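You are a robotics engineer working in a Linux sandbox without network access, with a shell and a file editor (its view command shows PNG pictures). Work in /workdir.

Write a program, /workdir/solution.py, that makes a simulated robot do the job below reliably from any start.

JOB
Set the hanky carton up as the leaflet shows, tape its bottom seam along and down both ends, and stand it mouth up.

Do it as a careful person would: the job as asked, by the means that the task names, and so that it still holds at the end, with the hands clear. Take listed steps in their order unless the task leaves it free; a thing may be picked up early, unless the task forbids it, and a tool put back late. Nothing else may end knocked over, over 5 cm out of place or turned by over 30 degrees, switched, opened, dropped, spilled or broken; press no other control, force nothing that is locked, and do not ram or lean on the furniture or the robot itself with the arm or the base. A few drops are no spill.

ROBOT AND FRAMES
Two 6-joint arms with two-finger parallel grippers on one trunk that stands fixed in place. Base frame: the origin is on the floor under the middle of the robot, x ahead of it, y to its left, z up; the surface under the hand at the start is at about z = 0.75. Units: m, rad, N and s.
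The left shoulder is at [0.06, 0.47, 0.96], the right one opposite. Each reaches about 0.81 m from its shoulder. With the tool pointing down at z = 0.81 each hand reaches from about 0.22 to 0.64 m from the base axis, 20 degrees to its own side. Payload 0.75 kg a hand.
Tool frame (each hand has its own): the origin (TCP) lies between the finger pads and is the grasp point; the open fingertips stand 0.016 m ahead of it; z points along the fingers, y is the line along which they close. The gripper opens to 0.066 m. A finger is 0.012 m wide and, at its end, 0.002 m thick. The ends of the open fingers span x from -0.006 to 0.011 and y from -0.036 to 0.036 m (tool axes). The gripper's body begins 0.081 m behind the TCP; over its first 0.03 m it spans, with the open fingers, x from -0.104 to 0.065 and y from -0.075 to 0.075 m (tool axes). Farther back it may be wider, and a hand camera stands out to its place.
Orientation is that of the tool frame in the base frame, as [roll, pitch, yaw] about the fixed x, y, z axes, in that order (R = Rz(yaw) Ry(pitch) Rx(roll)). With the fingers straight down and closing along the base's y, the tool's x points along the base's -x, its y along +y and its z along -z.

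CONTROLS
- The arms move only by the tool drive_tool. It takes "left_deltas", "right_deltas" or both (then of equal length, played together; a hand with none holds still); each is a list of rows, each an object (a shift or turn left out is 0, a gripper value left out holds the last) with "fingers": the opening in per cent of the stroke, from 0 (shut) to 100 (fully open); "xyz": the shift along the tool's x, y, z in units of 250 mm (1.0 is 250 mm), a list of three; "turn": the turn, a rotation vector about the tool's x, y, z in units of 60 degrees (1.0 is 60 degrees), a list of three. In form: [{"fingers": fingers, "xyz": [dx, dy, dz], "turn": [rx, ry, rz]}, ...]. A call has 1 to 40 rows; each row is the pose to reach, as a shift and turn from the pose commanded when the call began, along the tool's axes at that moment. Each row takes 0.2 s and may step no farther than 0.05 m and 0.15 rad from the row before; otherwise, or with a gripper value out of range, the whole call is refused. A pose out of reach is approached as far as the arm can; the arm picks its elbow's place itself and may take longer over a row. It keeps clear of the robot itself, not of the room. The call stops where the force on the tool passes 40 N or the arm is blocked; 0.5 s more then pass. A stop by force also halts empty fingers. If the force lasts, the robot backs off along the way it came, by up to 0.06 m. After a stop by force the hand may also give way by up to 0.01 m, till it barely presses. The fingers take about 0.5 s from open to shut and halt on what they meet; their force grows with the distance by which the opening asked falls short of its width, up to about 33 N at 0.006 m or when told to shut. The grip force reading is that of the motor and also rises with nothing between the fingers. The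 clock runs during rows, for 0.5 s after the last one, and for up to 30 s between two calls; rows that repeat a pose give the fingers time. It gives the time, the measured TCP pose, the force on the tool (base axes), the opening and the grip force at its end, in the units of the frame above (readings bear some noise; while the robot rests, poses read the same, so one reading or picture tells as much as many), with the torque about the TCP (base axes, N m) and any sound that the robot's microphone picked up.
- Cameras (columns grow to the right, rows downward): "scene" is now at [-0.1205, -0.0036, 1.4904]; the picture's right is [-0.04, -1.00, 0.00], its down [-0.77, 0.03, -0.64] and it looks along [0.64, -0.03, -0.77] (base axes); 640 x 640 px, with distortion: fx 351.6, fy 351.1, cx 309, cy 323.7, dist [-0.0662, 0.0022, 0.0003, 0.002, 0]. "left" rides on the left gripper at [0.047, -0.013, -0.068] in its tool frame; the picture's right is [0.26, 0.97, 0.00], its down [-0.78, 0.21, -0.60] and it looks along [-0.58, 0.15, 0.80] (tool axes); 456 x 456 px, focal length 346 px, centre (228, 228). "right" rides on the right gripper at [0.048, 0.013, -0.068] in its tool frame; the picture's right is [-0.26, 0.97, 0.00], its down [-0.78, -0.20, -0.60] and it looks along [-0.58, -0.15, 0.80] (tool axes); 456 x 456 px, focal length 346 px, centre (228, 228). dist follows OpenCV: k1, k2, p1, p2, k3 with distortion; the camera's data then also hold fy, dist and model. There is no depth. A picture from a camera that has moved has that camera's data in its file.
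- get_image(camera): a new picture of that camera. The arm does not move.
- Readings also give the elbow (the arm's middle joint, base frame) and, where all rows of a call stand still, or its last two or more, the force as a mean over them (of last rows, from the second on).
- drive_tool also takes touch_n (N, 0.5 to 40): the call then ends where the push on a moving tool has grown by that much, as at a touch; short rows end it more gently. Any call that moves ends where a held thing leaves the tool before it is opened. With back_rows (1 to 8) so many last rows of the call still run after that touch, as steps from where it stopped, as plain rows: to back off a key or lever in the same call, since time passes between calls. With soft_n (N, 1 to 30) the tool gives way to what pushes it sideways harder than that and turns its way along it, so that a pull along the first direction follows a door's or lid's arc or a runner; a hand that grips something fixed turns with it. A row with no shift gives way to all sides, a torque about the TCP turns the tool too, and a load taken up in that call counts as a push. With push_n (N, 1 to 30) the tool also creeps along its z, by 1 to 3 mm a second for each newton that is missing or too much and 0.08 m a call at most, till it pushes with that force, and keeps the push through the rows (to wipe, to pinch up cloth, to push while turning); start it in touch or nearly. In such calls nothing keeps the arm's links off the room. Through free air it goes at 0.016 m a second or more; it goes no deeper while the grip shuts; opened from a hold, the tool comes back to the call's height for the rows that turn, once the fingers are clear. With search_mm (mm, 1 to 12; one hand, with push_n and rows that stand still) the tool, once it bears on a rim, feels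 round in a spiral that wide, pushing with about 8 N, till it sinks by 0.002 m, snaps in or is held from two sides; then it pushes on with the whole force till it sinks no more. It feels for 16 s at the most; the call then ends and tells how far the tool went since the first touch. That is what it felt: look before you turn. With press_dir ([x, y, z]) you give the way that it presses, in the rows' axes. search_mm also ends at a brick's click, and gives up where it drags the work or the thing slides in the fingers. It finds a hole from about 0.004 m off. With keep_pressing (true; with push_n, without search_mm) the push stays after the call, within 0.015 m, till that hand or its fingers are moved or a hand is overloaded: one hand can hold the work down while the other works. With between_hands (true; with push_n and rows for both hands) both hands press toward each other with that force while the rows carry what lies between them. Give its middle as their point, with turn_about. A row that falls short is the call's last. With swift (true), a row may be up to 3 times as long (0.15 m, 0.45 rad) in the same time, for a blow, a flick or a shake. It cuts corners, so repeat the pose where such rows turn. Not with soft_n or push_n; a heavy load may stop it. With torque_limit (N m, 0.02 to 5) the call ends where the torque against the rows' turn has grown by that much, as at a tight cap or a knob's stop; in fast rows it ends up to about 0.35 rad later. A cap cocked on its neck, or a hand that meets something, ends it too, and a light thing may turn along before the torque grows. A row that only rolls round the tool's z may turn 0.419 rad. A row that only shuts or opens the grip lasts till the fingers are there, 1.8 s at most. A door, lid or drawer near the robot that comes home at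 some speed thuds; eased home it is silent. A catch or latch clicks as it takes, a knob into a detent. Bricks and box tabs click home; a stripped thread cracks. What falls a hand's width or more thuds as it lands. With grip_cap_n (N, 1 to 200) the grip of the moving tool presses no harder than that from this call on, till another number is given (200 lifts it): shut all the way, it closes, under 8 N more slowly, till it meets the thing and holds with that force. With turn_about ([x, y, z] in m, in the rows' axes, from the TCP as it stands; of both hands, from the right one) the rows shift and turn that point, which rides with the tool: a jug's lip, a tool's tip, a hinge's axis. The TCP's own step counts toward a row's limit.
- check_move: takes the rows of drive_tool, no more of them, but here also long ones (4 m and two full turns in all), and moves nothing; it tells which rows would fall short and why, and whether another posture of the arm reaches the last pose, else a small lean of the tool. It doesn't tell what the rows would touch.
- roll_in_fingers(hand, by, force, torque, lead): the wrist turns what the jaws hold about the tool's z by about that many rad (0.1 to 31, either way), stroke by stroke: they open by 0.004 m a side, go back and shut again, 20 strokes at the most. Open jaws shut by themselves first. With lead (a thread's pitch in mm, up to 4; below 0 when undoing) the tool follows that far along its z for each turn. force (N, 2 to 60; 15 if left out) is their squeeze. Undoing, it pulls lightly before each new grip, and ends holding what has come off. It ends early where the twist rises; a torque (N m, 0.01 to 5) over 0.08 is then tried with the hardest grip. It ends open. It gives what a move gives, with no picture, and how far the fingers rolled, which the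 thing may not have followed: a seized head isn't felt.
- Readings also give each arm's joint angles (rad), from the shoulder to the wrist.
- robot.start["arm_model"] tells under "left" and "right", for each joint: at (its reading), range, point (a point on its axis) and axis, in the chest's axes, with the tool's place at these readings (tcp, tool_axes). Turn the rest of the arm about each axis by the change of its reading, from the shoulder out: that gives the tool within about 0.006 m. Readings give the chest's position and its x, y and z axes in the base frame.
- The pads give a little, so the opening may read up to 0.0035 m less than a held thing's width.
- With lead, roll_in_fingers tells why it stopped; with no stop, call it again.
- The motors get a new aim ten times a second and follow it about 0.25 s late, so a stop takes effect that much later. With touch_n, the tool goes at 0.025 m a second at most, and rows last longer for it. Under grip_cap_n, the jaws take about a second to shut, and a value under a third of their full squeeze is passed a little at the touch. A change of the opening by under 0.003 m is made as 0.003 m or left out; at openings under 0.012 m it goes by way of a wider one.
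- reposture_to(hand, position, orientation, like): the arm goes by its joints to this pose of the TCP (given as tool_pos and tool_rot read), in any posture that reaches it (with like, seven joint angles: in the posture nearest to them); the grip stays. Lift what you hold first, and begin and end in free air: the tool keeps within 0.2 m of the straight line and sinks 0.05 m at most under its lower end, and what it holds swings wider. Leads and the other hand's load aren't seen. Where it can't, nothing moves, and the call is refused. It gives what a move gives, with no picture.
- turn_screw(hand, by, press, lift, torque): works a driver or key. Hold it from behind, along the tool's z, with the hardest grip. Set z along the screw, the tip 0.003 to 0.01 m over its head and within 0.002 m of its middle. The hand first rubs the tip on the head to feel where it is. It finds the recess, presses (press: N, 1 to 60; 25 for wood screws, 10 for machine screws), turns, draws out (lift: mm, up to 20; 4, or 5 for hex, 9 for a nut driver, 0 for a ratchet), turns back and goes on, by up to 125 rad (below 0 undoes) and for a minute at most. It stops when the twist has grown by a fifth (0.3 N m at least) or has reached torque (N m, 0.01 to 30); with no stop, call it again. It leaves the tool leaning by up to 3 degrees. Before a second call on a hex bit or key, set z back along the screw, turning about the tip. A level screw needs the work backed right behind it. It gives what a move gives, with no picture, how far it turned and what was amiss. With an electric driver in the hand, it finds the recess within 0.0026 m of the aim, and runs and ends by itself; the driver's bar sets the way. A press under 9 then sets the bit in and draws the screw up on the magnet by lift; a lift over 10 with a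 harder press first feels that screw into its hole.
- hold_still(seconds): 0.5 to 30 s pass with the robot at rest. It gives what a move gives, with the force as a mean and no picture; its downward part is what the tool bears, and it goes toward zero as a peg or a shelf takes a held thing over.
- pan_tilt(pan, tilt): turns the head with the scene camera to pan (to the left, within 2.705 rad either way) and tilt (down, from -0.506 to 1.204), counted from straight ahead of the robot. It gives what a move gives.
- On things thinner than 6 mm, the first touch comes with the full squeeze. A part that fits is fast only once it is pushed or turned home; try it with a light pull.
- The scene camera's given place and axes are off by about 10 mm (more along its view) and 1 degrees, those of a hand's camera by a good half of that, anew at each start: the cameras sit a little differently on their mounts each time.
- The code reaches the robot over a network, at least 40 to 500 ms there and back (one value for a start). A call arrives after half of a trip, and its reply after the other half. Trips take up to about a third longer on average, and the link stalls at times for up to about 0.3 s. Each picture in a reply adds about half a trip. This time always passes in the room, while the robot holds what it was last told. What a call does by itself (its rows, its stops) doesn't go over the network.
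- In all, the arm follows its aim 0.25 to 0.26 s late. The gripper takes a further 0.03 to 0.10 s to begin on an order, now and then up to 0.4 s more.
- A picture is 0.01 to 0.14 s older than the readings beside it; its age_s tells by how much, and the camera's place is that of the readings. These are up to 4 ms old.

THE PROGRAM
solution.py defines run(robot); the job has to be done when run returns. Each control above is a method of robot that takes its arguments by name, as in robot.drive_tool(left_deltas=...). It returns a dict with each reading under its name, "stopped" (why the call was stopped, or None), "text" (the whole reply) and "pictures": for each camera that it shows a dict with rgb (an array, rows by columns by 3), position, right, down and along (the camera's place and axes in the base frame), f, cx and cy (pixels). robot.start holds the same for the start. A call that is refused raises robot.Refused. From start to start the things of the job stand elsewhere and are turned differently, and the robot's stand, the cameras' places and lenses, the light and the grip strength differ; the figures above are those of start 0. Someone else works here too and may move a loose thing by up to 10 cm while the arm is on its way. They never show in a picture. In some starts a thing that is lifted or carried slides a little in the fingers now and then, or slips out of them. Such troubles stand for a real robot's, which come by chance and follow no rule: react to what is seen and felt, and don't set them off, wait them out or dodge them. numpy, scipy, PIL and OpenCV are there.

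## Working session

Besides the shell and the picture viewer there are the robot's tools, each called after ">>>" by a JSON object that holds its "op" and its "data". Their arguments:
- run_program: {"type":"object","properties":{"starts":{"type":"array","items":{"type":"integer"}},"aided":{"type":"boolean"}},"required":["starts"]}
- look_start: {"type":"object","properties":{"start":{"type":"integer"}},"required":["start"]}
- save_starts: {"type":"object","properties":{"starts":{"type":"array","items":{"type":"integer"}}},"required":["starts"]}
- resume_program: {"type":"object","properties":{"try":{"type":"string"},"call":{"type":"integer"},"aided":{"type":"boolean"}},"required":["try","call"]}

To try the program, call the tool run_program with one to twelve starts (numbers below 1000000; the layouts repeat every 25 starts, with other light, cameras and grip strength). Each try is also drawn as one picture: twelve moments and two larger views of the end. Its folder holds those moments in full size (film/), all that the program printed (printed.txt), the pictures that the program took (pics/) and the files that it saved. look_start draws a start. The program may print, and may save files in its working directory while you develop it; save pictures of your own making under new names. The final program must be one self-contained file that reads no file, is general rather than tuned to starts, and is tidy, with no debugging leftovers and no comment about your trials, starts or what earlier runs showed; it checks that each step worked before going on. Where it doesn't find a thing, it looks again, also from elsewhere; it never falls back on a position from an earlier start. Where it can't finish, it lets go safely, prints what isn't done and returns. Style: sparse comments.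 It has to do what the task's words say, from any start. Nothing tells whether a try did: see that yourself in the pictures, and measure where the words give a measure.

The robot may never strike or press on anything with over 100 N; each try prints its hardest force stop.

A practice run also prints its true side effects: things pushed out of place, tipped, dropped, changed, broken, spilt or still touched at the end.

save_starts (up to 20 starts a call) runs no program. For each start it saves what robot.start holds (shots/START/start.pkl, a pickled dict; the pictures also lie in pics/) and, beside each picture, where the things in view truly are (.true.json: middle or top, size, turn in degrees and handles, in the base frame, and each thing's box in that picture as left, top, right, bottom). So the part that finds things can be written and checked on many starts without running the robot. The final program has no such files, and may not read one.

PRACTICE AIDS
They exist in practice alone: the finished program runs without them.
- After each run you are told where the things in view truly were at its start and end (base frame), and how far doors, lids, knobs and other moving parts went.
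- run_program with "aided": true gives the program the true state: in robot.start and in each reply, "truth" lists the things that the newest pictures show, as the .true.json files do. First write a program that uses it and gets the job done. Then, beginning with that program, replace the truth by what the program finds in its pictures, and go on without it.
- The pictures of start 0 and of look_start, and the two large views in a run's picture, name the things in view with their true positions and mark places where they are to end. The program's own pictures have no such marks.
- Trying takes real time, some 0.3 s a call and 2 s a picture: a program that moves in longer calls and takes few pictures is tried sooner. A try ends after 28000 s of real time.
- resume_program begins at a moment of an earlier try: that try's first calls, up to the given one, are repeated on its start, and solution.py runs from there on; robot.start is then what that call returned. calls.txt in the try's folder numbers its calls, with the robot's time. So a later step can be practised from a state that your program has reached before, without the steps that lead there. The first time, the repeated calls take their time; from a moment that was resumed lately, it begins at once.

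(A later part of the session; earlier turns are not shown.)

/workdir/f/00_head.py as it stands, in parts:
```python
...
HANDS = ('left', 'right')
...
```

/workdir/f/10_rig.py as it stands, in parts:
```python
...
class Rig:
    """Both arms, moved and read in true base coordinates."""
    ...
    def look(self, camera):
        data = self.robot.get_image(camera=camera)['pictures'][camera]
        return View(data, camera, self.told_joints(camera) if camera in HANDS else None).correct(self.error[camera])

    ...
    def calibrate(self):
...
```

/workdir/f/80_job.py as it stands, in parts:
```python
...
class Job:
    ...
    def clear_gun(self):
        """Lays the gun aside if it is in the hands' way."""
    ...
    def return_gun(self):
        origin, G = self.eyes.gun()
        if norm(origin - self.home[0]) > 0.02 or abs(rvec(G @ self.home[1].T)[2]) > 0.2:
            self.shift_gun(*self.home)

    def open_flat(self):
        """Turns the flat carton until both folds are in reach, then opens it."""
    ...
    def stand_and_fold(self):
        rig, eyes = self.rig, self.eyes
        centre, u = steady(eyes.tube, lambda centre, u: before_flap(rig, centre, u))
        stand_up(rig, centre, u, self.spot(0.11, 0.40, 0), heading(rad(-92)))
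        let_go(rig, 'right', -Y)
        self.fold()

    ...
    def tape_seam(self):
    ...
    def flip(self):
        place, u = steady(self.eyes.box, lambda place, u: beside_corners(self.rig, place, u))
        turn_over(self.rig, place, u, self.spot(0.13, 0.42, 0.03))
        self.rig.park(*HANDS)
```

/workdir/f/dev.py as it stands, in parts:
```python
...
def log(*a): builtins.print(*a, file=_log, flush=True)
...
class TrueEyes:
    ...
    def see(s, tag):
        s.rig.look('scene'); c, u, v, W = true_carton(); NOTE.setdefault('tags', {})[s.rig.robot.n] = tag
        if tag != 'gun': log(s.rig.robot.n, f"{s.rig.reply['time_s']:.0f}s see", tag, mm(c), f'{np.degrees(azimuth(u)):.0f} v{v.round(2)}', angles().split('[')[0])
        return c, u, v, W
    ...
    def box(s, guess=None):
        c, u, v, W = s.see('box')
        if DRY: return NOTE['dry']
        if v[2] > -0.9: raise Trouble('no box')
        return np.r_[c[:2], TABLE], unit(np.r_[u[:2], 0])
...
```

```bash
cd /workdir; cat f/50_open.py f/55_fold.py
```

```text
# ---------------------------------------------------------------- the flat carton

FINGER_EDGE = (-0.0045, 0, 0.012)


def fence(point, outward, tilt):
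    """Both open fingertips side by side against an edge that faces outward."""
    return tool(point, frame(-Z - outward * np.tan(rad(tilt)), outward), FINGER_EDGE)


def at_edges(centre, axis, span, heights, tilts=(14, 14)):
    return {h: fence(centre + SIDE[h] * axis * span / 2 + Z * z, SIDE[h] * axis, t) for h, z, t in zip(HANDS, heights, tilts)}


def squeeze(rig, poses, force, **options):
    """Moves both hands while they press toward each other; gives the distance between them."""
    line = unit(np.subtract(*[p + R @ FINGER_EDGE for p, R in poses.values()]))
    rig.move(poses, push={h: SIDE[h] * force * line for h in HANDS}, **options)
    return norm(np.subtract(*[p + R @ FINGER_EDGE for p, R in map(rig.pose, HANDS)]))


def uprights(centre, axis, span):
    """For each hand the most upright tilt at which it reaches its edge, or None."""
    def fits(h, tilt):
        return all(reachable({h: at_edges(centre, axis, span + gap, (z, z), (tilt, tilt))[h]}, 0.008, 0.014)
                   for gap, z in ((0.05, 0.003), (0, 0), (0.04, 0.07)))

    return [next((t for t in (4, 9, 14, -2, -8) if fits(h, t)), None) for h in HANDS]


def catch_edges(rig, centre, axis, span):
    """Feels for the table, then closes in just above it; gives the heights and tilts."""
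    tilts = uprights(centre, axis, span)

    def poses(gap, heights):
        return at_edges(centre, axis, span + 2 * gap, heights, tilts)

    rig.move(poses(0.022, (0.02, 0.02)), passes=1)
    rig.move(poses(0.022, (0.003, 0.003)), step=0.004, push={h: -3 * Z for h in HANDS})
    floor = np.array([(p + R @ FINGER_EDGE)[2] - TABLE for p, R in map(rig.pose, HANDS)])
    if floor.max() > 0.011:
        raise Trouble('a finger came down on the carton')
    floor = np.maximum(floor, floor.max() - 0.003)
    for gap, up in ((0.026, 0.014), (0.018, 0.006), (0.011, 0.003), (0.005, 0.0015)):
        rig.move(poses(gap, floor + up), step=0.005)
    squeeze(rig, poses(-0.001, floor + 0.001), 1, step=0.004)
    if squeeze(rig, poses(-0.001, floor + 0.001), 4) < span - 0.014:
        raise Trouble("the fingers missed the carton's edges")
    return floor, tilts


def turn_flat(rig, old, new, span):
    floor, tilts = catch_edges(rig, *old, span)
    for stand in [old] + stands(old, new, int(2 + abs(wrap(azimuth(new[1]) - azimuth(old[1]))) / 0.25)):
        tilts = [tilt if better is None else better for tilt, better in zip(tilts, uprights(*stand, span))]
        squeeze(rig, at_edges(*stand, span, floor + 0.006, tilts), 5 if span > 0.3 else 3, step=0.012)
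    squeeze(rig, at_edges(*new, span, floor + 0.005, tilts), 0)
    rig.move(at_edges(*new, span + 0.025, (0.018, 0.018), tilts))
    rig.move(at_edges(*new, span + 0.025, (0.07, 0.07), tilts))


def askew(axis):
    return wrap(azimuth(axis) + np.pi / 2)


def in_reach(point, axis, span):
    return None not in uprights(point, axis, span)


def can_open(centre, u):
    return abs(askew(u)) < rad(42) and in_reach(centre, u, LONG + SHORT)


def plan_turn(centre, u, spot):
    """The hold on two opposite edges of the flat carton that turns it best toward lying crosswise: old stand, new stand, span."""
    plans = []
    for edge, span, shifts in ((u, LONG + SHORT, (0, 0.06)), (np.cross(Z, u), HIGH + 2 * FLAP, (0.02, 0.055, 0.1))):
        axis = edge * np.sign(-edge[1])
        most = np.clip(askew(axis) - askew(u), -rad(55), rad(55)) - askew(axis)
        for shift, goal in itertools.product(shifts, (spot + 0.025 * X, spot)):
            offset = -shift * np.cross(Z, axis)
            if abs(askew(axis)) > rad(65) or not in_reach(centre + offset, axis, span):
                continue
            for R in (rot(Z * most * share) for share in np.linspace(1, 0.1, 10)):
                old, new = (centre + offset, axis), (goal + R @ offset, R @ axis)
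                if all(in_reach(*stand, span) for stand in stands(old, new, 3)[::-1]):
                    plans.append((abs(askew(R @ u)) + 2 * shift - can_open(goal, R @ u), old, new, span))
                    break
    return min(plans, key=lambda plan: plan[0])[1:] if plans else None


def rake_flat(rig, centre, u, goal):
    """One hand pushes the edge that faces away from the goal."""
    v = np.cross(Z, u)
    edges = [(centre + s * half * a, s * a) for a, half in ((u, (LONG + SHORT) / 2), (v, HIGH / 2 + FLAP)) for s in (1, -1)]
    for edge, outward in sorted(edges, key=lambda e: e[1] @ (goal - centre))[:2]:
        hand, way = HANDS[int(edge[1] < 0)], min(outward @ (centre - goal), 0.09)
        poses = [fence(edge + d * outward + z * Z, outward, -8) for d, z in ((0.016, 0.07), (0.016, 0.02), (0.014, 0.007), (-way, 0.005), (0.012 - way, 0.07))]
        if way > 0.02 and all(reachable({hand: pose}, 0.004) for pose in poses):
            rig.swing({hand: poses[0]}, OPEN, {hand: [poses[0][0] + 0.06 * Z - 0.06 * X]})
            rig.move({hand: poses[1]}, passes=1)
            rig.move({hand: poses[2:4]}, step=0.008)
            return rig.move({hand: poses[4]})
    raise Trouble('the flat carton is out of reach')


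def open_tube(rig, old, new):
    """Squeezes the two folds together until the tube is bent past square, so that it springs back to square."""
    centre, u = new
    span = LONG + SHORT

    def tube(angle, slope, tilts):
        across = np.sqrt(LONG ** 2 + SHORT ** 2 + 2 * LONG * SHORT * np.cos(rad(angle)))
        rise = np.arcsin(SHORT * np.sin(rad(angle)) / across) - rad(slope)
        left = 0.015 + LONG * np.sin(rad(slope))
        return at_edges(centre, u, across * np.cos(rise), (left, left + across * np.sin(rise)), tilts)

    squeeze(rig, at_edges(*old, span, *catch_edges(rig, *old, span)), 8)
    squeeze(rig, at_edges(*old, span, (0.025, 0.028), (10, 10)), 9, step=0.006)
    for stand in [old] + stands(old, new, int(1 + abs(wrap(azimuth(u) - azimuth(old[1]))) / 0.2 + norm(centre - old[0]) / 0.1)):
        across = squeeze(rig, at_edges(*stand, span, (0.07, 0.08), (14, 12)), 10, step=0.015)
    for tilts, force in (((18, 12), 13), ((22, 12), 16), ((27, 12), 17), ((30, 12), 19), ((30, 16), 21), ((30, 19), 21), ((30, 22), 21)):
        if across > span - 0.008:
            across = squeeze(rig, at_edges(*new, span, (0.075, 0.08), tilts), force)
    for step in ((45, 17, (28, 16)), (60, 21, (28, 19)), (75, 26, (30, 21)), (95, 33, (36, 21)), (115, 39, (43, 21)), (134, 42, (50, 21))):
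        squeeze(rig, tube(*step), 13, step=0.008)
    for angle, slope, tilts, force in ((122, 32, (50, 28), 7), (110, 20, (50, 36), 4), (98, 8, (48, 42), 2)):
        squeeze(rig, tube(angle, slope, tilts), force, step=0.01)
    rig.move({h: rig.by(h, SIDE[h] * 0.05 * u + 0.02 * Z) for h in HANDS}, step=0.015)


# ---------------------------------------------------------------- standing it up and folding

def on_flap(centre, u, back=0):
    v = np.cross(Z, u)
    R = frame(v * np.cos(rad(38)) - u * np.sin(rad(38)), u)
    return centre - (HIGH / 2 + FLAP - 0.022) * v + 0.03 * u + (SHORT / 2 + 0.0015 + back / 4) * Z - back * R[:, 2], R


def before_flap(rig, centre, u):
    pose = on_flap(centre, u, 0.06)
    rig.swing({'right': pose}, 0.05, {'right': [pose[0] + 0.06 * u - 0.02 * np.cross(Z, u) + 0.1 * Z]}, -1)


def stand_up(rig, centre, u, place, along):
    """Pinches the lying tube's upper bottom flap and stands the tube on its top flaps."""
    (p, R), v = on_flap(centre, u), np.cross(Z, u)
    reach = p - centre
    rig.move({'right': (p, R)}, step=0.02, passes=1)
    rig.grip('right', 0)
    rig.move({'right': (p + 0.05 * Z, R)})
    turn = np.array([along, -Z, np.cross(Z, along)]).T @ np.array([u, v, Z])
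    end = place + (HIGH / 2 + FLAP) * Z + turn @ reach
    R = rot(along * rad(-4)) @ turn @ R
    end = end + 0.004 * np.cross(Z, along)
    high = (end + 0.04 * Z, R)
    rig.swing({'right': high}, via={'right': [p + 0.13 * Z, (p + end) / 2 + 0.11 * Z]})
    rig.move({'right': (end + 0.015 * Z, R)})
    rig.move({'right': (end, R)}, step=0.008)


def on_short(hand, place, u, angle, r):
    """The point of a short flap that is bent by angle, r from its crease."""
    out = SIDE[hand] * u
    return place + out * (LONG / 2 + 0.003 - r * np.sin(rad(angle))) + Z * (FLAP + HIGH - 0.003 + r * np.cos(rad(angle)))


def fold_short(rig, hand, place, u, width, asides):
    """Bends a short flap in with the farther fingertip, which keeps the given distances from the flap's middle."""
    out, v, other = SIDE[hand] * u, np.cross(Z, u), HANDS[hand == 'left']

    def pose(angle, lean, yaw, r, aside):
        R = frame(v * np.sin(rad(yaw)) - out * np.cos(rad(yaw)) - Z * np.tan(rad(lean)), -Z)
        return tool(on_short(hand, place, u, angle, r) + aside * v, R, (0.004, -SIDE[hand] * width / 2, TIP))

    start = pose(-40, 30, 24, 0.066, asides[0])
    rig.swing({hand: start}, width, {hand: [start[0] + 0.02 * out + 0.08 * Z]})
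    rig.move({hand: pose(-9, 30, 24, 0.055, asides[0])}, passes=1)
    rig.move({hand: pose(-3, 30, 24, 0.055, asides[1])}, step=0.008)
    for (angle, *rest, force), aside in zip(((10, 30, 24, 0.055, 3), (28, 32, 24, 0.054, 4), (50, 36, 22, 0.052, 4),
                                             (80, 44, 16, 0.048, 3), (108, 50, 6, 0.042, 0)), asides[2:]):
        normal = -out * np.cos(rad(angle)) - Z * np.sin(rad(angle))
        rig.move({hand: pose(angle, *rest, aside), other: rig.aim[other]}, step=0.01,
                 push={hand: force * normal, other: force * out * np.cos(rad(angle))})
    rig.move({hand: [pose(70, 50, 6, 0.05, aside), pose(15, 50, 6, 0.1, aside)]}, step=0.025)


def fold_first(rig, place, u):
    """The nearer finger runs outside the front flap and keeps the tube from shearing."""
    fold_short(rig, 'left', place, u, 0.058, (-0.036, -0.017, -0.014, -0.014, -0.015, -0.018, -0.022))


def fold_second(rig, place, u):
    """Pushes close to the wall that the other hand holds, where the push shears the tube least."""
    fold_short(rig, 'right', place, u, 0, (0.053, 0.053, 0.053, 0.051, 0.043, 0.03, 0.018))


def crease_shorts(rig, place, u):
    """Bends both short flaps far in and holds them there, so that they spring back no farther than level."""
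    v = np.cross(Z, u)

    def poses(angle, r, lean=0):
        return {h: tool(on_short(h, place, u, angle, r) + 0.01 * v, frame(-Z - SIDE[h] * u * np.tan(rad(lean)), -v)) for h in HANDS}

    rig.swing(poses(10, 0.085, 25), 0)
    rig.move(poses(35, 0.058, 15), passes=1)
    for k in ((70, 0.05, 5), (105, 0.04), (130, 0.034)):
        rig.move(poses(*k), step=0.012)
    for k, force in (((145, 0.03), 2), ((152, 0.029), 5)):
        rig.move(poses(*k), step=0.006, push={h: SIDE[h] * force * u for h in HANDS})
    rig.wait(2.5)
    rig.move(poses(125, 0.032), step=0.01)
    rig.move({h: [poses(70, 0.045)[h], poses(25, 0.09, 20)[h]] for h in HANDS}, step=0.02)


def pinch(rig, hand, p, R):
    rig.swing({hand: (p + 0.055 * Z, R)}, 0.05)
    rig.move({hand: (p, R)}, step=0.02, passes=1)
    rig.grip(hand, 0)


def hold_short(rig, hand, place, u):
    v = np.cross(Z, u)
    pinch(rig, hand, on_short(hand, place, u, 0, 0.05) - 0.01 * v, frame(0.25 * v - Z, -v))


def hold_back(rig, hand, place, u):
    R = rot(u * rad(-4)) @ frame(-Z * np.cos(rad(38)) - SIDE[hand] * u * np.sin(rad(38)), SIDE[hand] * u)
    pinch(rig, hand, place + SIDE[hand] * 0.04 * u + (SHORT / 2 + 0.005) * np.cross(Z, u) + (2 * FLAP + HIGH - 0.022) * Z, R)


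def let_go(rig, hand, u):
    rig.grip(hand, 0.03)
    rig.relax(hand)
    rig.move({hand: [rig.by(hand, 0.05 * (Z - rig.aim[hand][1][:, 2]) / 1.7), rig.by(hand, 0.07 * Z + SIDE[hand] * 0.1 * u)]})


def carry(rig, hand, old, new):
    """Slides the pinched carton from one stand to another; a stand is its middle and its long axis."""
    p, R = rig.aim[hand]
    turn = rot(Z * wrap(np.arctan2(new[1][1], new[1][0]) - np.arctan2(old[1][1], old[1][0])))
    end = (new[0] + turn @ (p - old[0]), turn @ R)
    rig.move({hand: [(p + 0.008 * Z, R), (end[0] + 0.008 * Z, end[1]), end]}, step=0.015, passes=1)


def fold_long(rig, place, u):
    """Pushes both long flaps down, each always square to its face and harder where it sticks."""
    v = np.cross(Z, u)
    ahead = {'left': unit(u - 0.4 * v), 'right': unit(v - u)}
    crease = {h: place - SIDE[h] * v * (SHORT / 2 + 0.011) + Z * (FLAP + HIGH + 0.002) for h in HANDS}

    def ray(h, angle):
        return Z * np.cos(rad(angle)) + SIDE[h] * v * np.sin(rad(angle))

    def pose(h, angle, r, lead=0, back=0):
        tip = crease[h] + r * ray(h, angle) + lead * ray(h, angle + 90) - back * ahead[h]
        return tool(tip, frame(ahead[h] * np.cos(rad(50)) - Z * np.sin(rad(50)), -Z))

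    def bent(h):
        p, R = rig.pose(h)
        d = p + TIP * R[:, 2] - crease[h]
        return np.degrees(np.arctan2(SIDE[h] * v @ d, d[2]))

    rig.swing({h: pose(h, -18, 0.11, back=0.03) for h in HANDS}, 0.012)
    rig.move({h: pose(h, -25, 0.058) for h in HANDS}, passes=1)
    rig.move({h: pose(h, 0, 0.056) for h in HANDS}, step=0.01, push={h: 3 * ray(h, 90) for h in HANDS})
    angles, force = {h: bent(h) for h in HANDS}, {h: 4 for h in HANDS}
    while min(angles.values()) < 76 and max(force.values()) < 11:
        rig.move({h: pose(h, min(a, 76) + 4, 0.055 - 0.00008 * a, 0.011) for h, a in angles.items()}, step=0.008,
                 push={h: force[h] * ray(h, a + 90) for h, a in angles.items()})
        for h in HANDS:
            force[h] += 2 * (angles[h] < 76 and bent(h) < angles[h] + 5)
            angles[h] = bent(h)
    rig.move({h: [pose(h, a - 45, 0.05), pose(h, a - 70, 0.09, back=0.04)] for h, a in angles.items()}, step=0.02)
    if min(angles.values()) < 76:
        raise Trouble('the long flaps jam on the short ones')
```

```bash
cd /workdir; cat f/60_tape.py f/70_flip.py f/80_job.py
```

```text
# ---------------------------------------------------------------- taping

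ROLLER, ROLLER_R = np.array([0.1055, -0.06, 0]), 0.012
HANDLE = np.array([-0.078, -0.026, -0.006])
END = LONG / 2 + 0.003 + ROLLER_R


def in_gun(tilt):
    return frame([np.sin(rad(tilt)), 0, -np.cos(rad(tilt))], X)


HELD = (-HANDLE @ in_gun(30), in_gun(30).T)


def gun_axes(lean, travel):
    """The gun upright on its roller, its handle leaning ahead by so many degrees."""
    return frame(np.cross(Z, travel), -travel * np.sin(rad(lean)) - Z * np.cos(rad(lean)))


def skew(origin, G):
    """The lying gun's angle to the arm; at zero the wrist would come to the end of its roll."""
    return wrap(azimuth(G[:, 0]) - azimuth(origin + G @ HANDLE - SHOULDER['right']))


def handle_pose(origin, G, tilt):
    angle = skew(origin, G)
    return origin + G @ HANDLE, rot(Z * np.copysign(max(rad(9) - abs(angle), 0), angle)) @ G @ in_gun(tilt)


def gun_gap(origin, G, centre, u):
    """The room between the lying gun and the flat carton."""
    points = (origin - centre + np.array([[0, 0, 0], [-0.19, -0.026, 0], ROLLER]) @ G.T) @ np.c_[u, np.cross(Z, u)]
    return min(norm(np.maximum(np.abs(points) - [(LONG + SHORT) / 2, HIGH / 2 + FLAP], 0), axis=1) - [0.053, 0.015, 0.015])


def over_gun(rig, origin, G, tilt):
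    p, R = handle_pose(origin, G, tilt)
    high = (p + 0.14 * Z, R)
    rig.swing({'right': high}, via={'right': [np.r_[high[0][:2], max(1.0, rig.aim['right'][0][2])]]})


def take_gun(rig, origin, G):
    p, R = handle_pose(origin, G, 27)
    rig.move({'right': (p + 0.04 * Z, R)}, OPEN, step=0.025)
    rig.move({'right': (p, R)}, step=0.02, passes=1)
    if not 0.017 < rig.grip('right', 0) < 0.028:
        raise Trouble("the tape gun's handle was missed")
    rig.load['right'] = (3.0, HELD[0], HELD[0] + HELD[1] @ ROLLER)


def lay_gun(rig, origin, G):
    p, R = handle_pose(origin, G, 30)
    rig.move({'right': (p + 0.03 * Z, R)}, step=0.02, passes=1)
    rig.move({'right': (p + 0.002 * Z, R)}, step=0.008)
    rig.load['right'] = EMPTY
    rig.grip('right', OPEN)
    rig.move({'right': (p + 0.14 * Z, R)}, step=0.02)


def lean_on(rig, pose, force):
    push = force / 4
    for _ in range(4):
        rig.move({'left': pose}, step=0.012, push={'left': -push * Z})
        miss = force - rig.force('left')[2]
        if abs(miss) < 3:
            break
        push = np.clip(push + miss / 2.5, 0.5, force)


def hold_lid(rig, place, u):
    R = frame(u * np.cos(rad(42)) - Z * np.sin(rad(42)), -Z)
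    tip = np.r_[(place - 0.035 * u)[:2], LID]
    rig.move({'left': tool(tip + 0.07 * Z, R)}, OPEN, passes=1)
    lean_on(rig, tool(tip + 0.005 * Z, R), 21)


def hold_side(rig, place, u):
    """Holds the lid beside the seam, out of the gun's way."""
    v = np.cross(Z, u)
    R = frame(rot(Z * rad(28)) @ -v - Z * np.tan(rad(38)), -Z)
    tip = np.r_[(place - 0.015 * u + 0.03 * v)[:2], LID]
    rig.swing({'left': tool(tip + 0.035 * Z, R)}, 0, {'left': [tip + 0.06 * Z + 0.08 * v - 0.06 * u]})
    lean_on(rig, tool(tip + 0.007 * Z, R), 15)


def lift_off(rig, away):
    rig.move({'left': rig.aim['left']})
    rig.move({'left': [rig.by('left', 0.025 * Z), rig.by('left', 0.05 * Z + away)]}, step=0.025)


def on_seam(place, u, held, along, up, lean):
    """The tool pose that puts the roller's axle so far along the seam from its middle, and so far above the lid."""
    R = gun_axes(lean, -u) @ held[1].T
    return np.r_[place[:2], LID + up] - along * u - R @ (held[0] + held[1] @ ROLLER), R


def raise_gun(rig, place, u):
    rig.move({'right': rig.by('right', 0.14 * Z)}, step=0.02)
    pose = on_seam(place, u, HELD, -END - 0.03, 0.03, -35)
    rig.swing({'right': pose}, via={'right': [pose[0] + 0.04 * u - 0.03 * np.cross(Z, u)]})


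def tape(rig, place, u, held):
    """Up the right end, along the seam and down the left end, where tilting the gun cuts the tape."""
    def roll(along, up, lean, force=0 * Z, brace=None, step=0.006, passes=0):
        ways, push = {'right': on_seam(place, u, held, along, up, lean)}, {'right': force}
        if brace is not None:
            ways['left'], push['left'] = rig.aim['left'], hold - brace * force
        rig.heard.clear()
        rig.move(ways, step=step, passes=passes, push=push)
        return 'rip' in rig.heard

    def run_on(stops, normal, force, **options):
        pulls = 0
        for stop in stops:
            pulled = roll(*stop, -force * normal, **options)
            if 'snap' in rig.heard:
                raise Trouble('the tape parted')
            if norm(rig.pose('right')[0] - rig.aim['right'][0]) > 0.022:
                raise Trouble('the tape gun left the carton')
            pried = rig.width('right') > grip + 0.0006
            force, pulls = np.clip(force + (-1 if pried else 0 if pulled else 0.7), 4, 7), pulls + pulled
        return pulls

    grip, hold = rig.width('right'), rig.push['left']
    roll(-END - 0.02, -0.04, -48, step=0.02, passes=1)
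    roll(-END, -0.04, -48, -2 * u, 0.6)
    if not run_on([(-END, -0.04, -48), (-END, -0.02, -47), (-END, 0, -44)], u, 4, brace=0.6):
        raise Trouble('the tape does not stick')
    roll(0.003 - END, 0.009, -38, -2 * u, 0.3)
    roll(0.014 - END, 0.016, -30, -u, 0)
    roll(0.027 - END, 0.014, -22)
    run_on([(a, ROLLER_R, lean) for a, lean in ((-0.092, -18), (-0.071, -12), (-0.05, -7))], Z, 4.5)
    lift_off(rig, 0.13 * np.cross(Z, u) - 0.12 * u)
    run_on([(a, ROLLER_R, 3 + 200 * a) for a in np.linspace(-0.028, 0.103, 7)], Z, 4.5)
    roll(0.103, ROLLER_R, 32, -1.5 * Z)
    roll(0.103, ROLLER_R, 54, -1.5 * Z, step=0.015)
    hold_side(rig, place, u)
    roll(END - 0.002, 0.011, 58, -Z)
    roll(END + 0.007, 0, 61)
    roll(END + 0.005, -0.011, 64)
    run_on([(END, -0.011, 64)], -u, 5, step=0.002)
    run_on([(END, -0.032, 64), (END, -0.053, 64)], -u, 5.5)
    for lean, force in ((55, 5), (48, 4.5), (42, 4), (36, 4)):
        roll(END, -0.053, lean, force * u, step=0.008)
        if 'snap' in rig.heard:
            break
    roll(END + 0.03, -0.05, lean)
    roll(END + 0.05, 0.01, lean)
    lift_off(rig, 0.04 * Y)
    rig.park('left')
    rig.move({'right': [rig.by('right', 0.03 * Z - 0.04 * Y), rig.by('right', 0.06 * Z - 0.2 * Y)]}, step=0.012)


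# ---------------------------------------------------------------- turning it over

CORNER_HEIGHT = FLAP + 0.042


def at_corners(middle, axis, height, spin=0, gap=0):
    """The open fingers of both hands astride two opposite upright edges."""
    tilt, poses = rad(27) * np.cos(spin), {}
    for h in HANDS:
        R = rot(axis * spin) @ frame(-SIDE[h] * axis * np.cos(tilt) - Z * np.sin(tilt), -Z)
        poses[h] = tool(middle + height * Z + SIDE[h] * (0.1035 + gap) * axis, R)
    return poses


def diagonal(u):
    return rot(-Z * rad(26)) @ u


def beside_corners(rig, place, u):
    poses = at_corners(place, diagonal(u), CORNER_HEIGHT, 0, 0.06)
    rig.swing(poses, OPEN, {h: [poses[h][0] + 0.14 * Z] for h in HANDS}, -1)


def turn_over(rig, place, u, goal):
    """Takes the carton between both hands and rolls it about its diagonal."""
    def bring(middle, axis, height, spin=0, force=6, **options):
        rig.move(at_corners(middle, axis, height, spin), push={h: -SIDE[h] * force * axis for h in HANDS}, **options)

    old, new = (place, diagonal(u)), (goal, heading(rad(-84)))
    rig.move(at_corners(*old, CORNER_HEIGHT, 0, 0.012), step=0.015, passes=1)
    for force in (3, 6):
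        bring(*old, CORNER_HEIGHT, 0, force, step=0.004)
    bring(*old, CORNER_HEIGHT + 0.02, step=0.005)
    for stand, height in zip(stands(old, new, 2), (0.15, 0.17)):
        bring(*stand, height, step=0.012)
    for spin in rad([30, 60, 90, 120, 150, 180]):
        bring(*new, 0.17, spin)
    low = LID - TABLE - CORNER_HEIGHT
    bring(*new, low + 0.015, np.pi, step=0.015)
    bring(*new, low - 0.004, np.pi, step=0.004)
    bring(*new, low - 0.004, np.pi, 0)
    for up, gap, step in ((0.012, 0.025, 0.01), (0.06, 0.05, 0.02), (0.17, 0.08, 0.04)):
        rig.move(at_corners(*new, low + up, np.pi, gap), step=step)


# ---------------------------------------------------------------- the job

def steady(find, approach, size=0.012):
    """Approaches a thing and looks again, until it is still where it was seen."""
    seen = find()
    for _ in range(4):
        approach(*seen)
        old, seen = seen, find(seen)
        if norm(seen[0] - old[0]) < size and np.abs(seen[1] - old[1]).max() < 0.1:
            return seen
    raise Trouble('things keep moving')


class Job:
    def __init__(self, rig):
        self.rig, self.eyes = rig, Eyes(rig)
        self.edge = self.eyes.table_edge()
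        self.home = self.eyes.gun()

    def spot(self, depth, least, y):
        return np.array([max(least, self.edge + depth), y, TABLE])

    def grasp_gun(self):
        seen = steady(self.eyes.gun, lambda origin, G: over_gun(self.rig, origin, G, 27))
        take_gun(self.rig, *seen)
        return seen

    def shift_gun(self, origin, G):
        if skew(*self.grasp_gun()) * skew(origin, G) < 0:
            self.rig.move({'right': self.rig.by('right', 0.12 * Z)}, step=0.02)
            over_gun(self.rig, origin, G, 30)
        else:
            self.rig.move({'right': self.rig.by('right', 0.03 * Z)}, step=0.015)
        lay_gun(self.rig, origin, G)
        self.rig.park('right')

    def clear_gun(self):
        """Lays the gun aside if it is in the hands' way."""
        (origin, G), flat = self.eyes.gun(), self.eyes.flat()
        if origin[1] < -0.325 and gun_gap(origin, G, *flat) > 0.068:
            return
        for y in np.arange(-0.4, -0.52, -0.015):
            aside = np.array([min(origin[0], 0.52), y, origin[2]])
            turned = rot(Z * (azimuth(aside - SHOULDER['right']) + np.copysign(rad(20), skew(origin, G))))
            if gun_gap(aside, turned, *flat) > 0.08:
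                break
        self.shift_gun(aside, turned)

    def return_gun(self):
        origin, G = self.eyes.gun()
        if norm(origin - self.home[0]) > 0.02 or abs(rvec(G @ self.home[1].T)[2]) > 0.2:
            self.shift_gun(*self.home)

    def open_flat(self):
        """Turns the flat carton until both folds are in reach, then opens it."""
        rig, turning = self.rig, self.spot(0.14, 0.36, 0)

        def approach(centre, u):
            plan = ((centre, u), None, LONG + SHORT) if can_open(centre, u) else plan_turn(centre, u, turning)
            if plan:
                poses = at_edges(*plan[0], plan[2] + 0.04, (0.07, 0.07), uprights(*plan[0], plan[2]))
                rig.swing(poses, OPEN, {h: [poses[h][0] + 0.05 * Z - 0.04 * SIDE[h] * Y] for h in HANDS})

        for _ in range(6):
            centre, u = steady(self.eyes.flat, approach)
            if can_open(centre, u):
                open_tube(rig, (centre, u), (self.spot(0.16, 0.435, 0.01), -Y))
                return rig.park(*HANDS)
            plan = plan_turn(centre, u, turning)
            if plan:
                turn_flat(rig, *plan)
            else:
                rake_flat(rig, centre, u, turning)
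            rig.park(*HANDS)
        raise Trouble('the flat carton could not be turned crosswise')

    def stand_and_fold(self):
        rig, eyes = self.rig, self.eyes
        centre, u = steady(eyes.tube, lambda centre, u: before_flap(rig, centre, u))
        stand_up(rig, centre, u, self.spot(0.11, 0.40, 0), heading(rad(-92)))
        let_go(rig, 'right', -Y)
        self.fold()

    def fold(self):
        rig, eyes = self.rig, self.eyes
        place, u = eyes.box()
        hold_short(rig, 'right', place, u)
        fold_first(rig, *eyes.box())
        let_go(rig, 'right', u)
        place, u = eyes.box()
        hold_back(rig, 'left', place, u)
        fold_second(rig, place, u)
        let_go(rig, 'left', u)
        crease_shorts(rig, *eyes.box())
        place, u = eyes.box()
        rig.move({'right': rig.by('right', 0.12 * u + 0.03 * Z)})
        hold_back(rig, 'left', place, u)
        goal = self.spot(0.14, 0.41, -0.085)
        along = heading(azimuth(goal - SHOULDER['right']) - rad(87))
        carry(rig, 'left', (place, u), (goal, along))
        let_go(rig, 'left', along)
        fold_long(rig, *eyes.box())

    def tape_seam(self):
        rig, eyes = self.rig, self.eyes
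        rig.park('right')
        hold_lid(rig, *eyes.box())
        rest = self.grasp_gun()
        place, u = eyes.box()
        raise_gun(rig, place, u)
        tape(rig, place, u, eyes.held_gun())
        over_gun(rig, *rest, 30)
        lay_gun(rig, *rest)
        rig.park('right')

    def flip(self):
        place, u = steady(self.eyes.box, lambda place, u: beside_corners(self.rig, place, u))
        turn_over(self.rig, place, u, self.spot(0.13, 0.42, 0.03))
        self.rig.park(*HANDS)
```

```bash
cd /workdir; cat f/dev.py; for f in m/a.py m/b.py m/c.py m/d.py build.py dry.py mock.py S LL; do echo "## $f"; cat $f; done
```

```text
import pickle, builtins, sys
DRY = '/tmp/dry' in __import__('os').getcwd()
np.set_printoptions(precision=3, suppress=True, linewidth=200)
_log = open('log.txt', 'w'); TRUTH = {}; SNAP = {}; VIEWS = []; RIG = [None]; QUIET = [False]; NOTE = {}
def log(*a): builtins.print(*a, file=_log, flush=True)
def mm(v): return '[' + ' '.join(f'{x*1000:.0f}' for x in v) + ']'
class Spy:
    def __init__(s, robot, n): s.r = robot; s.n = n; s.start = robot.start; s.Refused = robot.Refused; s.note(robot.start)
    def note(s, r):
        for t in r.get('truth', None) or []: TRUTH[t['name']] = t
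    def __getattr__(s, name):
        def call(**k):
            g = RIG[0]
            if g: NOTE['_q'] = {h: g.told_joints(h) for h in HANDS}; SNAP[s.n] = pickle.dumps((g.error, g.sent, g.aim, g.trim, NOTE, TRUTH, g.push, g.drag, g.load))
            s.n += 1; r = getattr(s.r, name)(**k); s.note(r)
            extra = [l for l in r['text'].split('\n') if not l.startswith(('time_s', 'left_', 'right_', 'chest', 'head')) and 'joints allow' not in l and 'stops so far' not in l]
            if name != 'get_image' and ([e for e in extra if e.replace(', rip', '') != 'heard: rip'] or r['stopped']): log('  !!', s.n, name, ' | '.join(e[:60 if 'touch_n' in k else 260] for e in extra))
            return r
        return call
def angles():
    d = {n.replace('hanky carton ', '').replace('bottom', 'B').replace('top', 'T').replace(' flap', '').replace(' ', ''): t['now'] for n, t in TRUTH.items() if 'hanky' in n and 'now' in t}
    t = TRUTH.get('hanky carton')
    if not t: return ''
    return f"W={d.get('leftwall',0):.0f} " + ' '.join(f'{k[0]+k[-1]}={d[k]:.0f}' for k in sorted(d, key=lambda k: k[-1] + k[0]) if abs(d[k]) > 2 and 'wall' not in k) + f" {mm(t['centre'])} {t['yaw']:.0f}/{t['tilt']}"
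def state(g, hands, tag):
    if not QUIET[0]: log(g.robot.n, f"{g.reply['time_s']:.0f}s", tag, *[f"{h[0]}{mm(g.pose(h)[0])} e{mm(g.pose(h)[0]-g.aim[h][0])} F{mm(g.force(h)/1000)}" + (f" p{norm(g.push[h]):.1f} w{g.width(h)*1000:.1f} T{norm(g.reply[h+'_wrist_torque']):.2f} {','.join(g.heard)}" if g.load[h][0] else f' w{g.width(h)*1000:.0f}' if tag != 'm' else '') for h in hands], angles().split('[')[0][:5]+'['+angles().split('[')[-1] if g.load['right'][0] else angles())
def _wrap(name, hands, tag):
    f = getattr(Rig, name)
    def w(g, *a, **k):
        r = f(g, *a, **k); state(g, hands(a), tag); return r
    setattr(Rig, name, w)
_wrap('move', lambda a: a[0], 'm'); _wrap('swing', lambda a: a[0], 'sw'); _wrap('grip', lambda a: a[:1], 'g'); _wrap('wait', lambda a: [], 'wait')
REC = []
_send = Rig.send
def send(g, rows, grip, options):
    for h in rows:
        w = min(off_trunk(*displaced(h, ps, g.told_joints(h), g.error[h][6:])) for ps in rows[h])
        if w < 0: log('  !! deck', g.robot.n + 1, h, round(w, 3))
    r = _send(g, rows, grip, options); REC.append((g.robot.n, {k: v for k, v in g.reply.items() if k not in ('pictures', 'truth', 'text')}, dict(g.sent), list(rows))); return r
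Rig.send = send
_look = Rig.look
def look(g, cam):
    v = _look(g, cam); VIEWS.append((g.robot.n, dict(v.__dict__), dict(TRUTH), {h: (g.pose(h), g.width(h)) for h in HANDS})); return v
Rig.look = look
_init = Rig.__init__
def init(g, robot):
    _init(g, Spy(robot, RESUME[0] if RESUME else 0)); RIG[0] = g
    if RESUME:
        g.error, g.sent, g.aim, tr, n, t, *pu = pickle.loads(RESUME[1]); g.trim = tr if pu else g.trim; g.push = pu[0] if pu else g.push; g.drag = pu[1] if len(pu) > 1 else g.drag; g.load = pu[2] if len(pu) > 2 else g.load; NOTE.update(n); TRUTH.update({**t, **TRUTH})
Rig.__init__ = init
def true_box():
    t = TRUTH['hanky carton']; u = heading(rad(t['yaw']))
    return (np.array(t['centre']) + TRUTH['hanky carton back wall']['centre']) / 2, u, np.cross(Z, u)
def true_gun():
    t = TRUTH['blue tape gun']; G = rot(Z * rad(t['yaw']))
    return np.array(t['centre']) + G @ [0.035, 0.0095, 0], G
def standing():
    t = TRUTH['hanky carton back wall']; u = heading(rad(TRUTH['hanky carton']['yaw'])); c = np.array(t['centre']) - 0.0715 * np.cross(Z, u); c[2] = TABLE; return c, u
def gunlog(g):
    p,R=g.pose('right'); G=R@in_gun(30).T; O=p-G@HANDLE; t=TRUTH['blue tape gun']
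    log('   gun: centre off',mm((np.array(t['centre'])-(O+G@[-0.035,-0.0095,0]))@G),'handle off',mm((np.array(t['handles'][0])-(O+G@[-0.1287,-0.0258,0]))@G),t['tilt'],[n for n in TRUTH if 'tape' in n or 'strip' in n][2:])
def true_carton():
    t = TRUTH['hanky carton back wall']; v = -unit(t['axis']); u = unit(np.subtract(t['pivot'], t['centre'])); u = unit(u - v * (u @ v)); n = np.cross(u, v)
    W = rad(180 - t['now']); return np.array(t['centre']) - 0.0715 * (np.cos(W) * u + np.sin(W) * n), u, v, np.degrees(W)
class TrueEyes:
    def __init__(s, rig): s.rig = rig
    def table_edge(s): return max(0.21, TRUTH['marker pen']['centre'][0] - 0.345) if 'marker pen' in TRUTH else 0.26
    def see(s, tag):
        s.rig.look('scene'); c, u, v, W = true_carton(); NOTE.setdefault('tags', {})[s.rig.robot.n] = tag
        if tag != 'gun': log(s.rig.robot.n, f"{s.rig.reply['time_s']:.0f}s see", tag, mm(c), f'{np.degrees(azimuth(u)):.0f} v{v.round(2)}', angles().split('[')[0])
        return c, u, v, W
    def gun(s, guess=None):
        s.see('gun'); O, G = true_gun(); log(s.rig.robot.n, 'see gun', mm(O), TRUTH['blue tape gun']['yaw'], TRUTH['blue tape gun']['tilt']); return O, G
    def held_gun(s):
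        if DRY: return HELD
        O,G=true_held(s.rig); NOTE['tags'][s.rig.robot.n]='held'; s.rig.look('right'); p,R=s.rig.pose('right'); return (O-p)@R,R.T@G
    def flat(s, guess=None):
        c, u, v, W = s.see('flat'); return np.r_[c[:2], TABLE], unit(np.r_[u[:2], 0])
    def tube(s, guess=None):
        c, u, v, W = s.see('tube')
        if DRY: return np.array([0.43, 0.01, 0.823]), -Y
        if W < 65 or abs(v[2]) > 0.2 or abs(u[2]) > 0.2: raise Trouble('no tube')
        return c, unit(np.r_[u[:2], 0])
    def box(s, guess=None):
        c, u, v, W = s.see('box')
        if DRY: return NOTE['dry']
        if v[2] > -0.9: raise Trouble('no box')
        return np.r_[c[:2], TABLE], unit(np.r_[u[:2], 0])
if 'Eyes' not in globals(): Eyes = TrueEyes
def _staged(name):
    f = globals()[name]
    def w(*a, **k):
        log('--', name); 
        if name == 'stand_up': NOTE['dry'] = a[3:5]
        if name == 'carry': NOTE['dry'] = a[3]
        return f(*a, **k)
    globals()[name] = w
for _n in 'open_tube turn_flat stand_up crease_shorts fold_short hold_back carry fold_long hold_lid take_gun lay_gun tape hold_side turn_over'.split(): _staged(_n)
if DRY:
    _pose = Rig.pose; Rig.pose = lambda g, h: g.aim[h] if h in g.aim and g.push[h].any() else _pose(g, h)
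def run(robot):
    try: main(robot)
    except (SystemError, Trouble) as e: log('ENDED', repr(e))
    finally:
        g = RIG[0]; NOTE['_q'] = {h: g.told_joints(h) for h in HANDS}; SNAP[g.robot.n] = pickle.dumps((g.error, g.sent, g.aim, g.trim, NOTE, TRUTH, g.push, g.drag, g.load))
        pickle.dump(SNAP, open('snap.pkl', 'wb')); pickle.dump(VIEWS, open('views.pkl', 'wb')); pickle.dump(REC, open('rec.pkl', 'wb'))

def tails(g,place,u):
    v=np.cross(Z,u)
    for h in HANDS:
        W=np.r_[(place+SIDE[h]*0.105*u)[:2],0.89]; s=SIDE[h]
        pose=next(ps for ps in (camera_at(h,W+s*a*u+b*v+c*Z,W) for a,b,c in ((.17,-.05*s,.06),(.15,-.08,.1),(.15,-.1,.15),(.12,-.05,.2))) if reachable({h:ps}))
        g.swing({h:pose},OPEN,{h:[pose[0]+0.1*Z]}); g.look(h); g.park(h)
from scipy.optimize import least_squares
def true_held(g):
    g.look('scene'); t=TRUTH['blue tape gun']; p,R=g.pose('right'); G0=R@in_gun(30).T; O0=p-G0@HANDLE
    def f(x):
        G=G0@rot(x[3:]); O=O0+G0@x[:3]
        return np.r_[(O+G@[-0.035,-0.0095,0]-t['centre'])/0.0005,(O+G@[-0.1287,-0.0258,0]-t['handles'][0])/0.0005,(np.degrees(np.arccos(G[2,2]))-t['tilt'])/0.4,np.degrees(wrap(azimuth(G[:,0])-rad(t['yaw'])))*norm(G[:2,0])**2/0.5,x[3:]/0.1]
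    x=least_squares(f,np.zeros(6)+1e-3).x; O,G=O0+G0@x[:3],G0@rot(x[3:])
    log('   held: shift',mm(x[:3]+np.cross(x[3:],HANDLE)),'rot',np.degrees(x[3:]).round(1))
    return O,G
def rollerlog(g,place,u):
    O,G=true_held(g); c,u=standing(); B=np.c_[-u,np.cross(Z,u),Z]
    log('   roller',mm((O+G@ROLLER-np.r_[c[:2],LID])@B),'axis',np.degrees(G[:,2]@B)[[0,2]].round(1),'lean',round(np.degrees(np.arctan2(G[:,0]@u,-G[2,0]))),g.heard)
## m/a.py
def main(robot):
    g=Rig(robot); QUIET[0]=True; g.calibrate(); QUIET[0]=False
    j=Job(g); log('edge',j.edge); NOTE['home']=j.home
    j.clear_gun(); j.open_flat(); j.stand_and_fold(); j.tape_seam(); tails(g,*j.eyes.box()); j.flip(); j.return_gun(); j.eyes.see('end')
## m/b.py
def main(robot):
    g=Rig(robot); j=Job(g); j.home=NOTE['home']
    j.stand_and_fold(); j.tape_seam(); j.eyes.box(); j.flip(); j.return_gun(); j.eyes.see('end')
## m/c.py
def main(robot):
    g=Rig(robot); j=Job(g); j.home=NOTE['home']; eyes=j.eyes
    def stop(*a): raise Trouble('stop')
    globals()['carry']=stop
    let_go(g,'right',-Y); j.fold(); eyes.see('end')
## m/d.py
def main(robot):
    g=Rig(robot); out=[]; h='right'
    g.swing({h:fence(np.array([0.33,-0.2,0.9]),heading(rad(-120)),0)})
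    p0,R0=g.sent[h]
    def row(p,R): return {'xyz':((p-p0)@R0/0.25).tolist(),'turn':(rvec(R0.T@R)/rad(60)).tolist()}
    for y in (-0.06,-0.16,-0.28):
      for az in (-90,-110,-125,-140,-155):
        for tilt in (-8,4,14):
          for z in (0.752,0.82):
            xs=np.arange(0.32,0.15,-0.005); P=[fence(np.array([x,y,z]),heading(rad(az)),tilt) for x in xs]
            t=robot.check_move(right_deltas=[row(*p) for p in P])['text']; out.append((y,az,tilt,z,P,t))
    pickle.dump(out,open('probe.pkl','wb')); log(out[20][-1][:600])
## build.py
import sys,glob,pickle,py_compile
# build.py main.py [try call]
src=''.join(open(f).read() for f in sorted(glob.glob('f/[0-8]*.py')))
res=None
if len(sys.argv)>2:
    res=(int(sys.argv[3]),pickle.load(open(glob.glob(f'runs/{sys.argv[2]}*')[0]+'/snap.pkl','rb'))[int(sys.argv[3])])
open('solution.py','w').write(src+f'\nRESUME={res!r}\n'+open('f/dev.py').read()+'\n'+open(sys.argv[1]).read()); py_compile.compile('solution.py',doraise=True)
## dry.py
# dry run of solution.py from the snapshot it embeds
from mock import *
src=open('/workdir/solution.py').read(); G={}
exec([l for l in src.split('\n') if l.startswith('RESUME=')][0],G)
if G['RESUME'] is None: dry(from_start(int(sys.argv[1]) if len(sys.argv)>1 else 6))
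else:
    err,sent,aim,tr,note,T,*pu=pickle.loads(G['RESUME'][1])
    L={}; exec(open('/workdir/f/00_head.py').read(),L)
    q={h:(note['_q'][h] if '_q' in note else L['ik'](h,*sent[h],np.array([0.15,-0.05,1.45,0.3,1.5,0.0]))) for h in sent}
    dry(Mock(q,list(T.values())))
## mock.py
import numpy as np, sys, pickle, json, os, glob
from scipy.spatial.transform import Rotation as Rot
K={'np':np}; exec(open('/workdir/src/kin.py').read(),K); fk,ik,LIM=K['fk'],K['ik'],K['LIMITS']
PICS=pickle.load(open('/workdir/shots/6/start.pkl','rb'))['pictures']
class Refused(Exception): pass
class Mock:
    Refused=Refused
    def __init__(s,q,truth=None,script=None):
        s.q={h:np.array(v,float) for h,v in q.items()}; s.w={h:0.066 for h in q}; s.t=0; s.truth=truth or []; s.n=0
        s.cmd={h:fk(h,s.q[h])[:2] for h in q}; s.start=s.reply(); s.script=script; s.trace=[]
    def reply(s):
        r={'time_s':s.t,'stopped':None,'text':'','truth':s.truth,'pictures':PICS}
        for h in s.q:
            p,R=s.cmd[h]; r[h+'_tool_pos']=list(p); r[h+'_tool_rot']=list(Rot.from_matrix(R).as_euler('xyz')); r[h+'_force']=[0,0,0]; r[h+'_wrist_torque']=[0,0,0]
            r[h+'_width']=s.w[h]; r[h+'_joint angles']=list(np.insert(s.q[h],2,0)); r[h+'_gripper_force']=0
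        return r
    def drive_tool(s,left_deltas=None,right_deltas=None,**kw):
        s.n+=1
        for h,rows in (('left',left_deltas),('right',right_deltas)):
            if not rows: continue
            p0,R0=s.cmd[h]; bad=[]; last=(p0,R0); worst=1
            for i,row in enumerate(rows):
                p=p0+R0@np.array(row.get('xyz',[0,0,0]))*0.25; R=R0@Rot.from_rotvec(np.array(row.get('turn',[0,0,0]))*np.pi/3).as_matrix()
                if np.linalg.norm(p-last[0])>0.05 or Rot.from_matrix(R@last[1].T).magnitude()>0.15: bad.append(f'{i}:step')
                last=(p,R)
                q,m=ik(h,p,R,s.q[h])
                for j in (3,5): q[j]+=2*np.pi*np.round((s.q[h][j]-q[j])/(2*np.pi))
                if m<0.003: bad.append(f'{i}:reach{m*1000:.0f}')
                for j in range(6):
                    if not LIM[j,0]<q[j]<LIM[j,1]: bad.append(f'{i}:q{j}={q[j]:.2f}')
                if np.abs(q-s.q[h]).max()>0.6: bad.append(f'{i}:jump{np.abs(q-s.q[h]).max():.1f}')
                s.q[h]=q; worst=min(worst,m); s.trace.append((h,q.copy()))
                if 'fingers' in row: s.w[h]=max(row['fingers']*0.00066,0.022 if h=='right' and p[2]<0.8 else 0)
            s.cmd[h]=last
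            if bad or os.environ.get('V'): print(f'call {s.n} {h} p={last[0].round(3)} q={s.q[h].round(2)} margin={worst*1000:.0f}',bad[:2],bad[-1:] if len(bad)>2 else '')
        s.t+=0.5+0.2*len(left_deltas or right_deltas)
        if s.script: s.script(s)
        return s.reply()
    def get_image(s,camera): return s.reply()
    def hold_still(s,seconds): return s.reply()
    def reposture_to(s,hand,position,orientation,like):
        print('REPOSTURE',s.n,hand); s.q[hand]=np.delete(like,2); s.cmd[hand]=fk(hand,s.q[hand])[:2]; return s.reply()
    def pan_tilt(s,**k): return s.reply()
def last_q(run):
    rec=pickle.load(open(glob.glob(f'/workdir/runs/{run}*')[0]+'/rec.pkl','rb')); q={}
    for r in rec: q[r[0]]=np.delete(r[6],2)
    return q
def dry(m,patch=None):
    os.makedirs('/tmp/dry',exist_ok=True); os.chdir('/tmp/dry'); G={}; exec(open('/workdir/solution.py').read(),G); G['fit_errors']=lambda v:(G['RIG'][0].error,0,0); G.update(patch(G) if patch else {}); G['run'](m); return G

def from_start(n):
    st=pickle.load(open(f'/workdir/shots/{n}/start.pkl','rb')); tr=json.load(open(glob.glob(f'/workdir/shots/{n}/pics/*scene*.true.json')[0]))
    T=[]
    for f in glob.glob(f'/workdir/shots/{n}/pics/*.true.json'):
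        tr=json.load(open(f)); T+=tr if isinstance(tr,list) else tr['things']
    return Mock({h:np.delete(st[h+'_joint angles'],2) for h in ('left','right')},T)
## S
#!/bin/bash
for d in /workdir/runs/$1*; do echo "== $d"; grep -v 'heard: rip[, rip]*$' $d/log.txt | grep -E 'see (box|tube|flat|end)|!!|ENDED|held|^say' | cut -c1-${2:-150} | awk '{k=$0; sub(/^[0-9]+ [0-9]+s /,"",k); if(k!=p)print; p=k}' | tail -${3:-100}; grep -A12 Traceback $d/printed.txt; done
## LL
#!/bin/bash
# LL [run] from to : compact log
d=$(ls -d /workdir/runs/${1}* | tail -1); awk -v a=${2:-0} -v b=${3:-999} '($1+0>=a && $1+0<=b) || ($1+0==0 && on) {print} {if($1+0>0) on=($1>=a&&$1<=b)}' $d/log.txt | sed 's/\( [lr]\[[^F]*F[^]]*\]\) [lr]\[[^W]*W/\1 W/; s/ [0-9]*s / /' | cut -c1-${4:-130}
```

```bash
cd /workdir; cat > m/a.py <<'EOF'
def main(robot):
    g=Rig(robot); QUIET[0]=True; g.calibrate(); QUIET[0]=False
    bc=beside_corners
    def bc2(*a):
        bc(*a)
        for h in HANDS: g.look(h); NOTE['tags'][g.robot.n]='tail'
    globals()['beside_corners']=bc2
    j=Job(g); log('edge',j.edge); NOTE['home']=j.home
    j.clear_gun(); j.open_flat(); j.stand_and_fold(); j.tape_seam(); j.eyes.box(); j.flip(); j.return_gun(); j.eyes.see('end')
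EOF
python3 build.py m/a.py && for s in 2 5 22; do echo $s; python3 dry.py $s 2>&1 | tail -8; grep -E 'deck|ENDED' /tmp/dry/log.txt | head -5; done; (python3 ev.py 065_start2,065_start5,065_start7,065_start22,059_start17,064_start17,067,066 flat,tube,box,end > /tmp/ev1.txt 2>&1 &)
```

```text
2
ENDED Trouble('the flat carton could not be turned crosswise')
5
ENDED Trouble('the flat carton could not be turned crosswise')
22
ENDED Trouble('the flat carton could not be turned crosswise')
```

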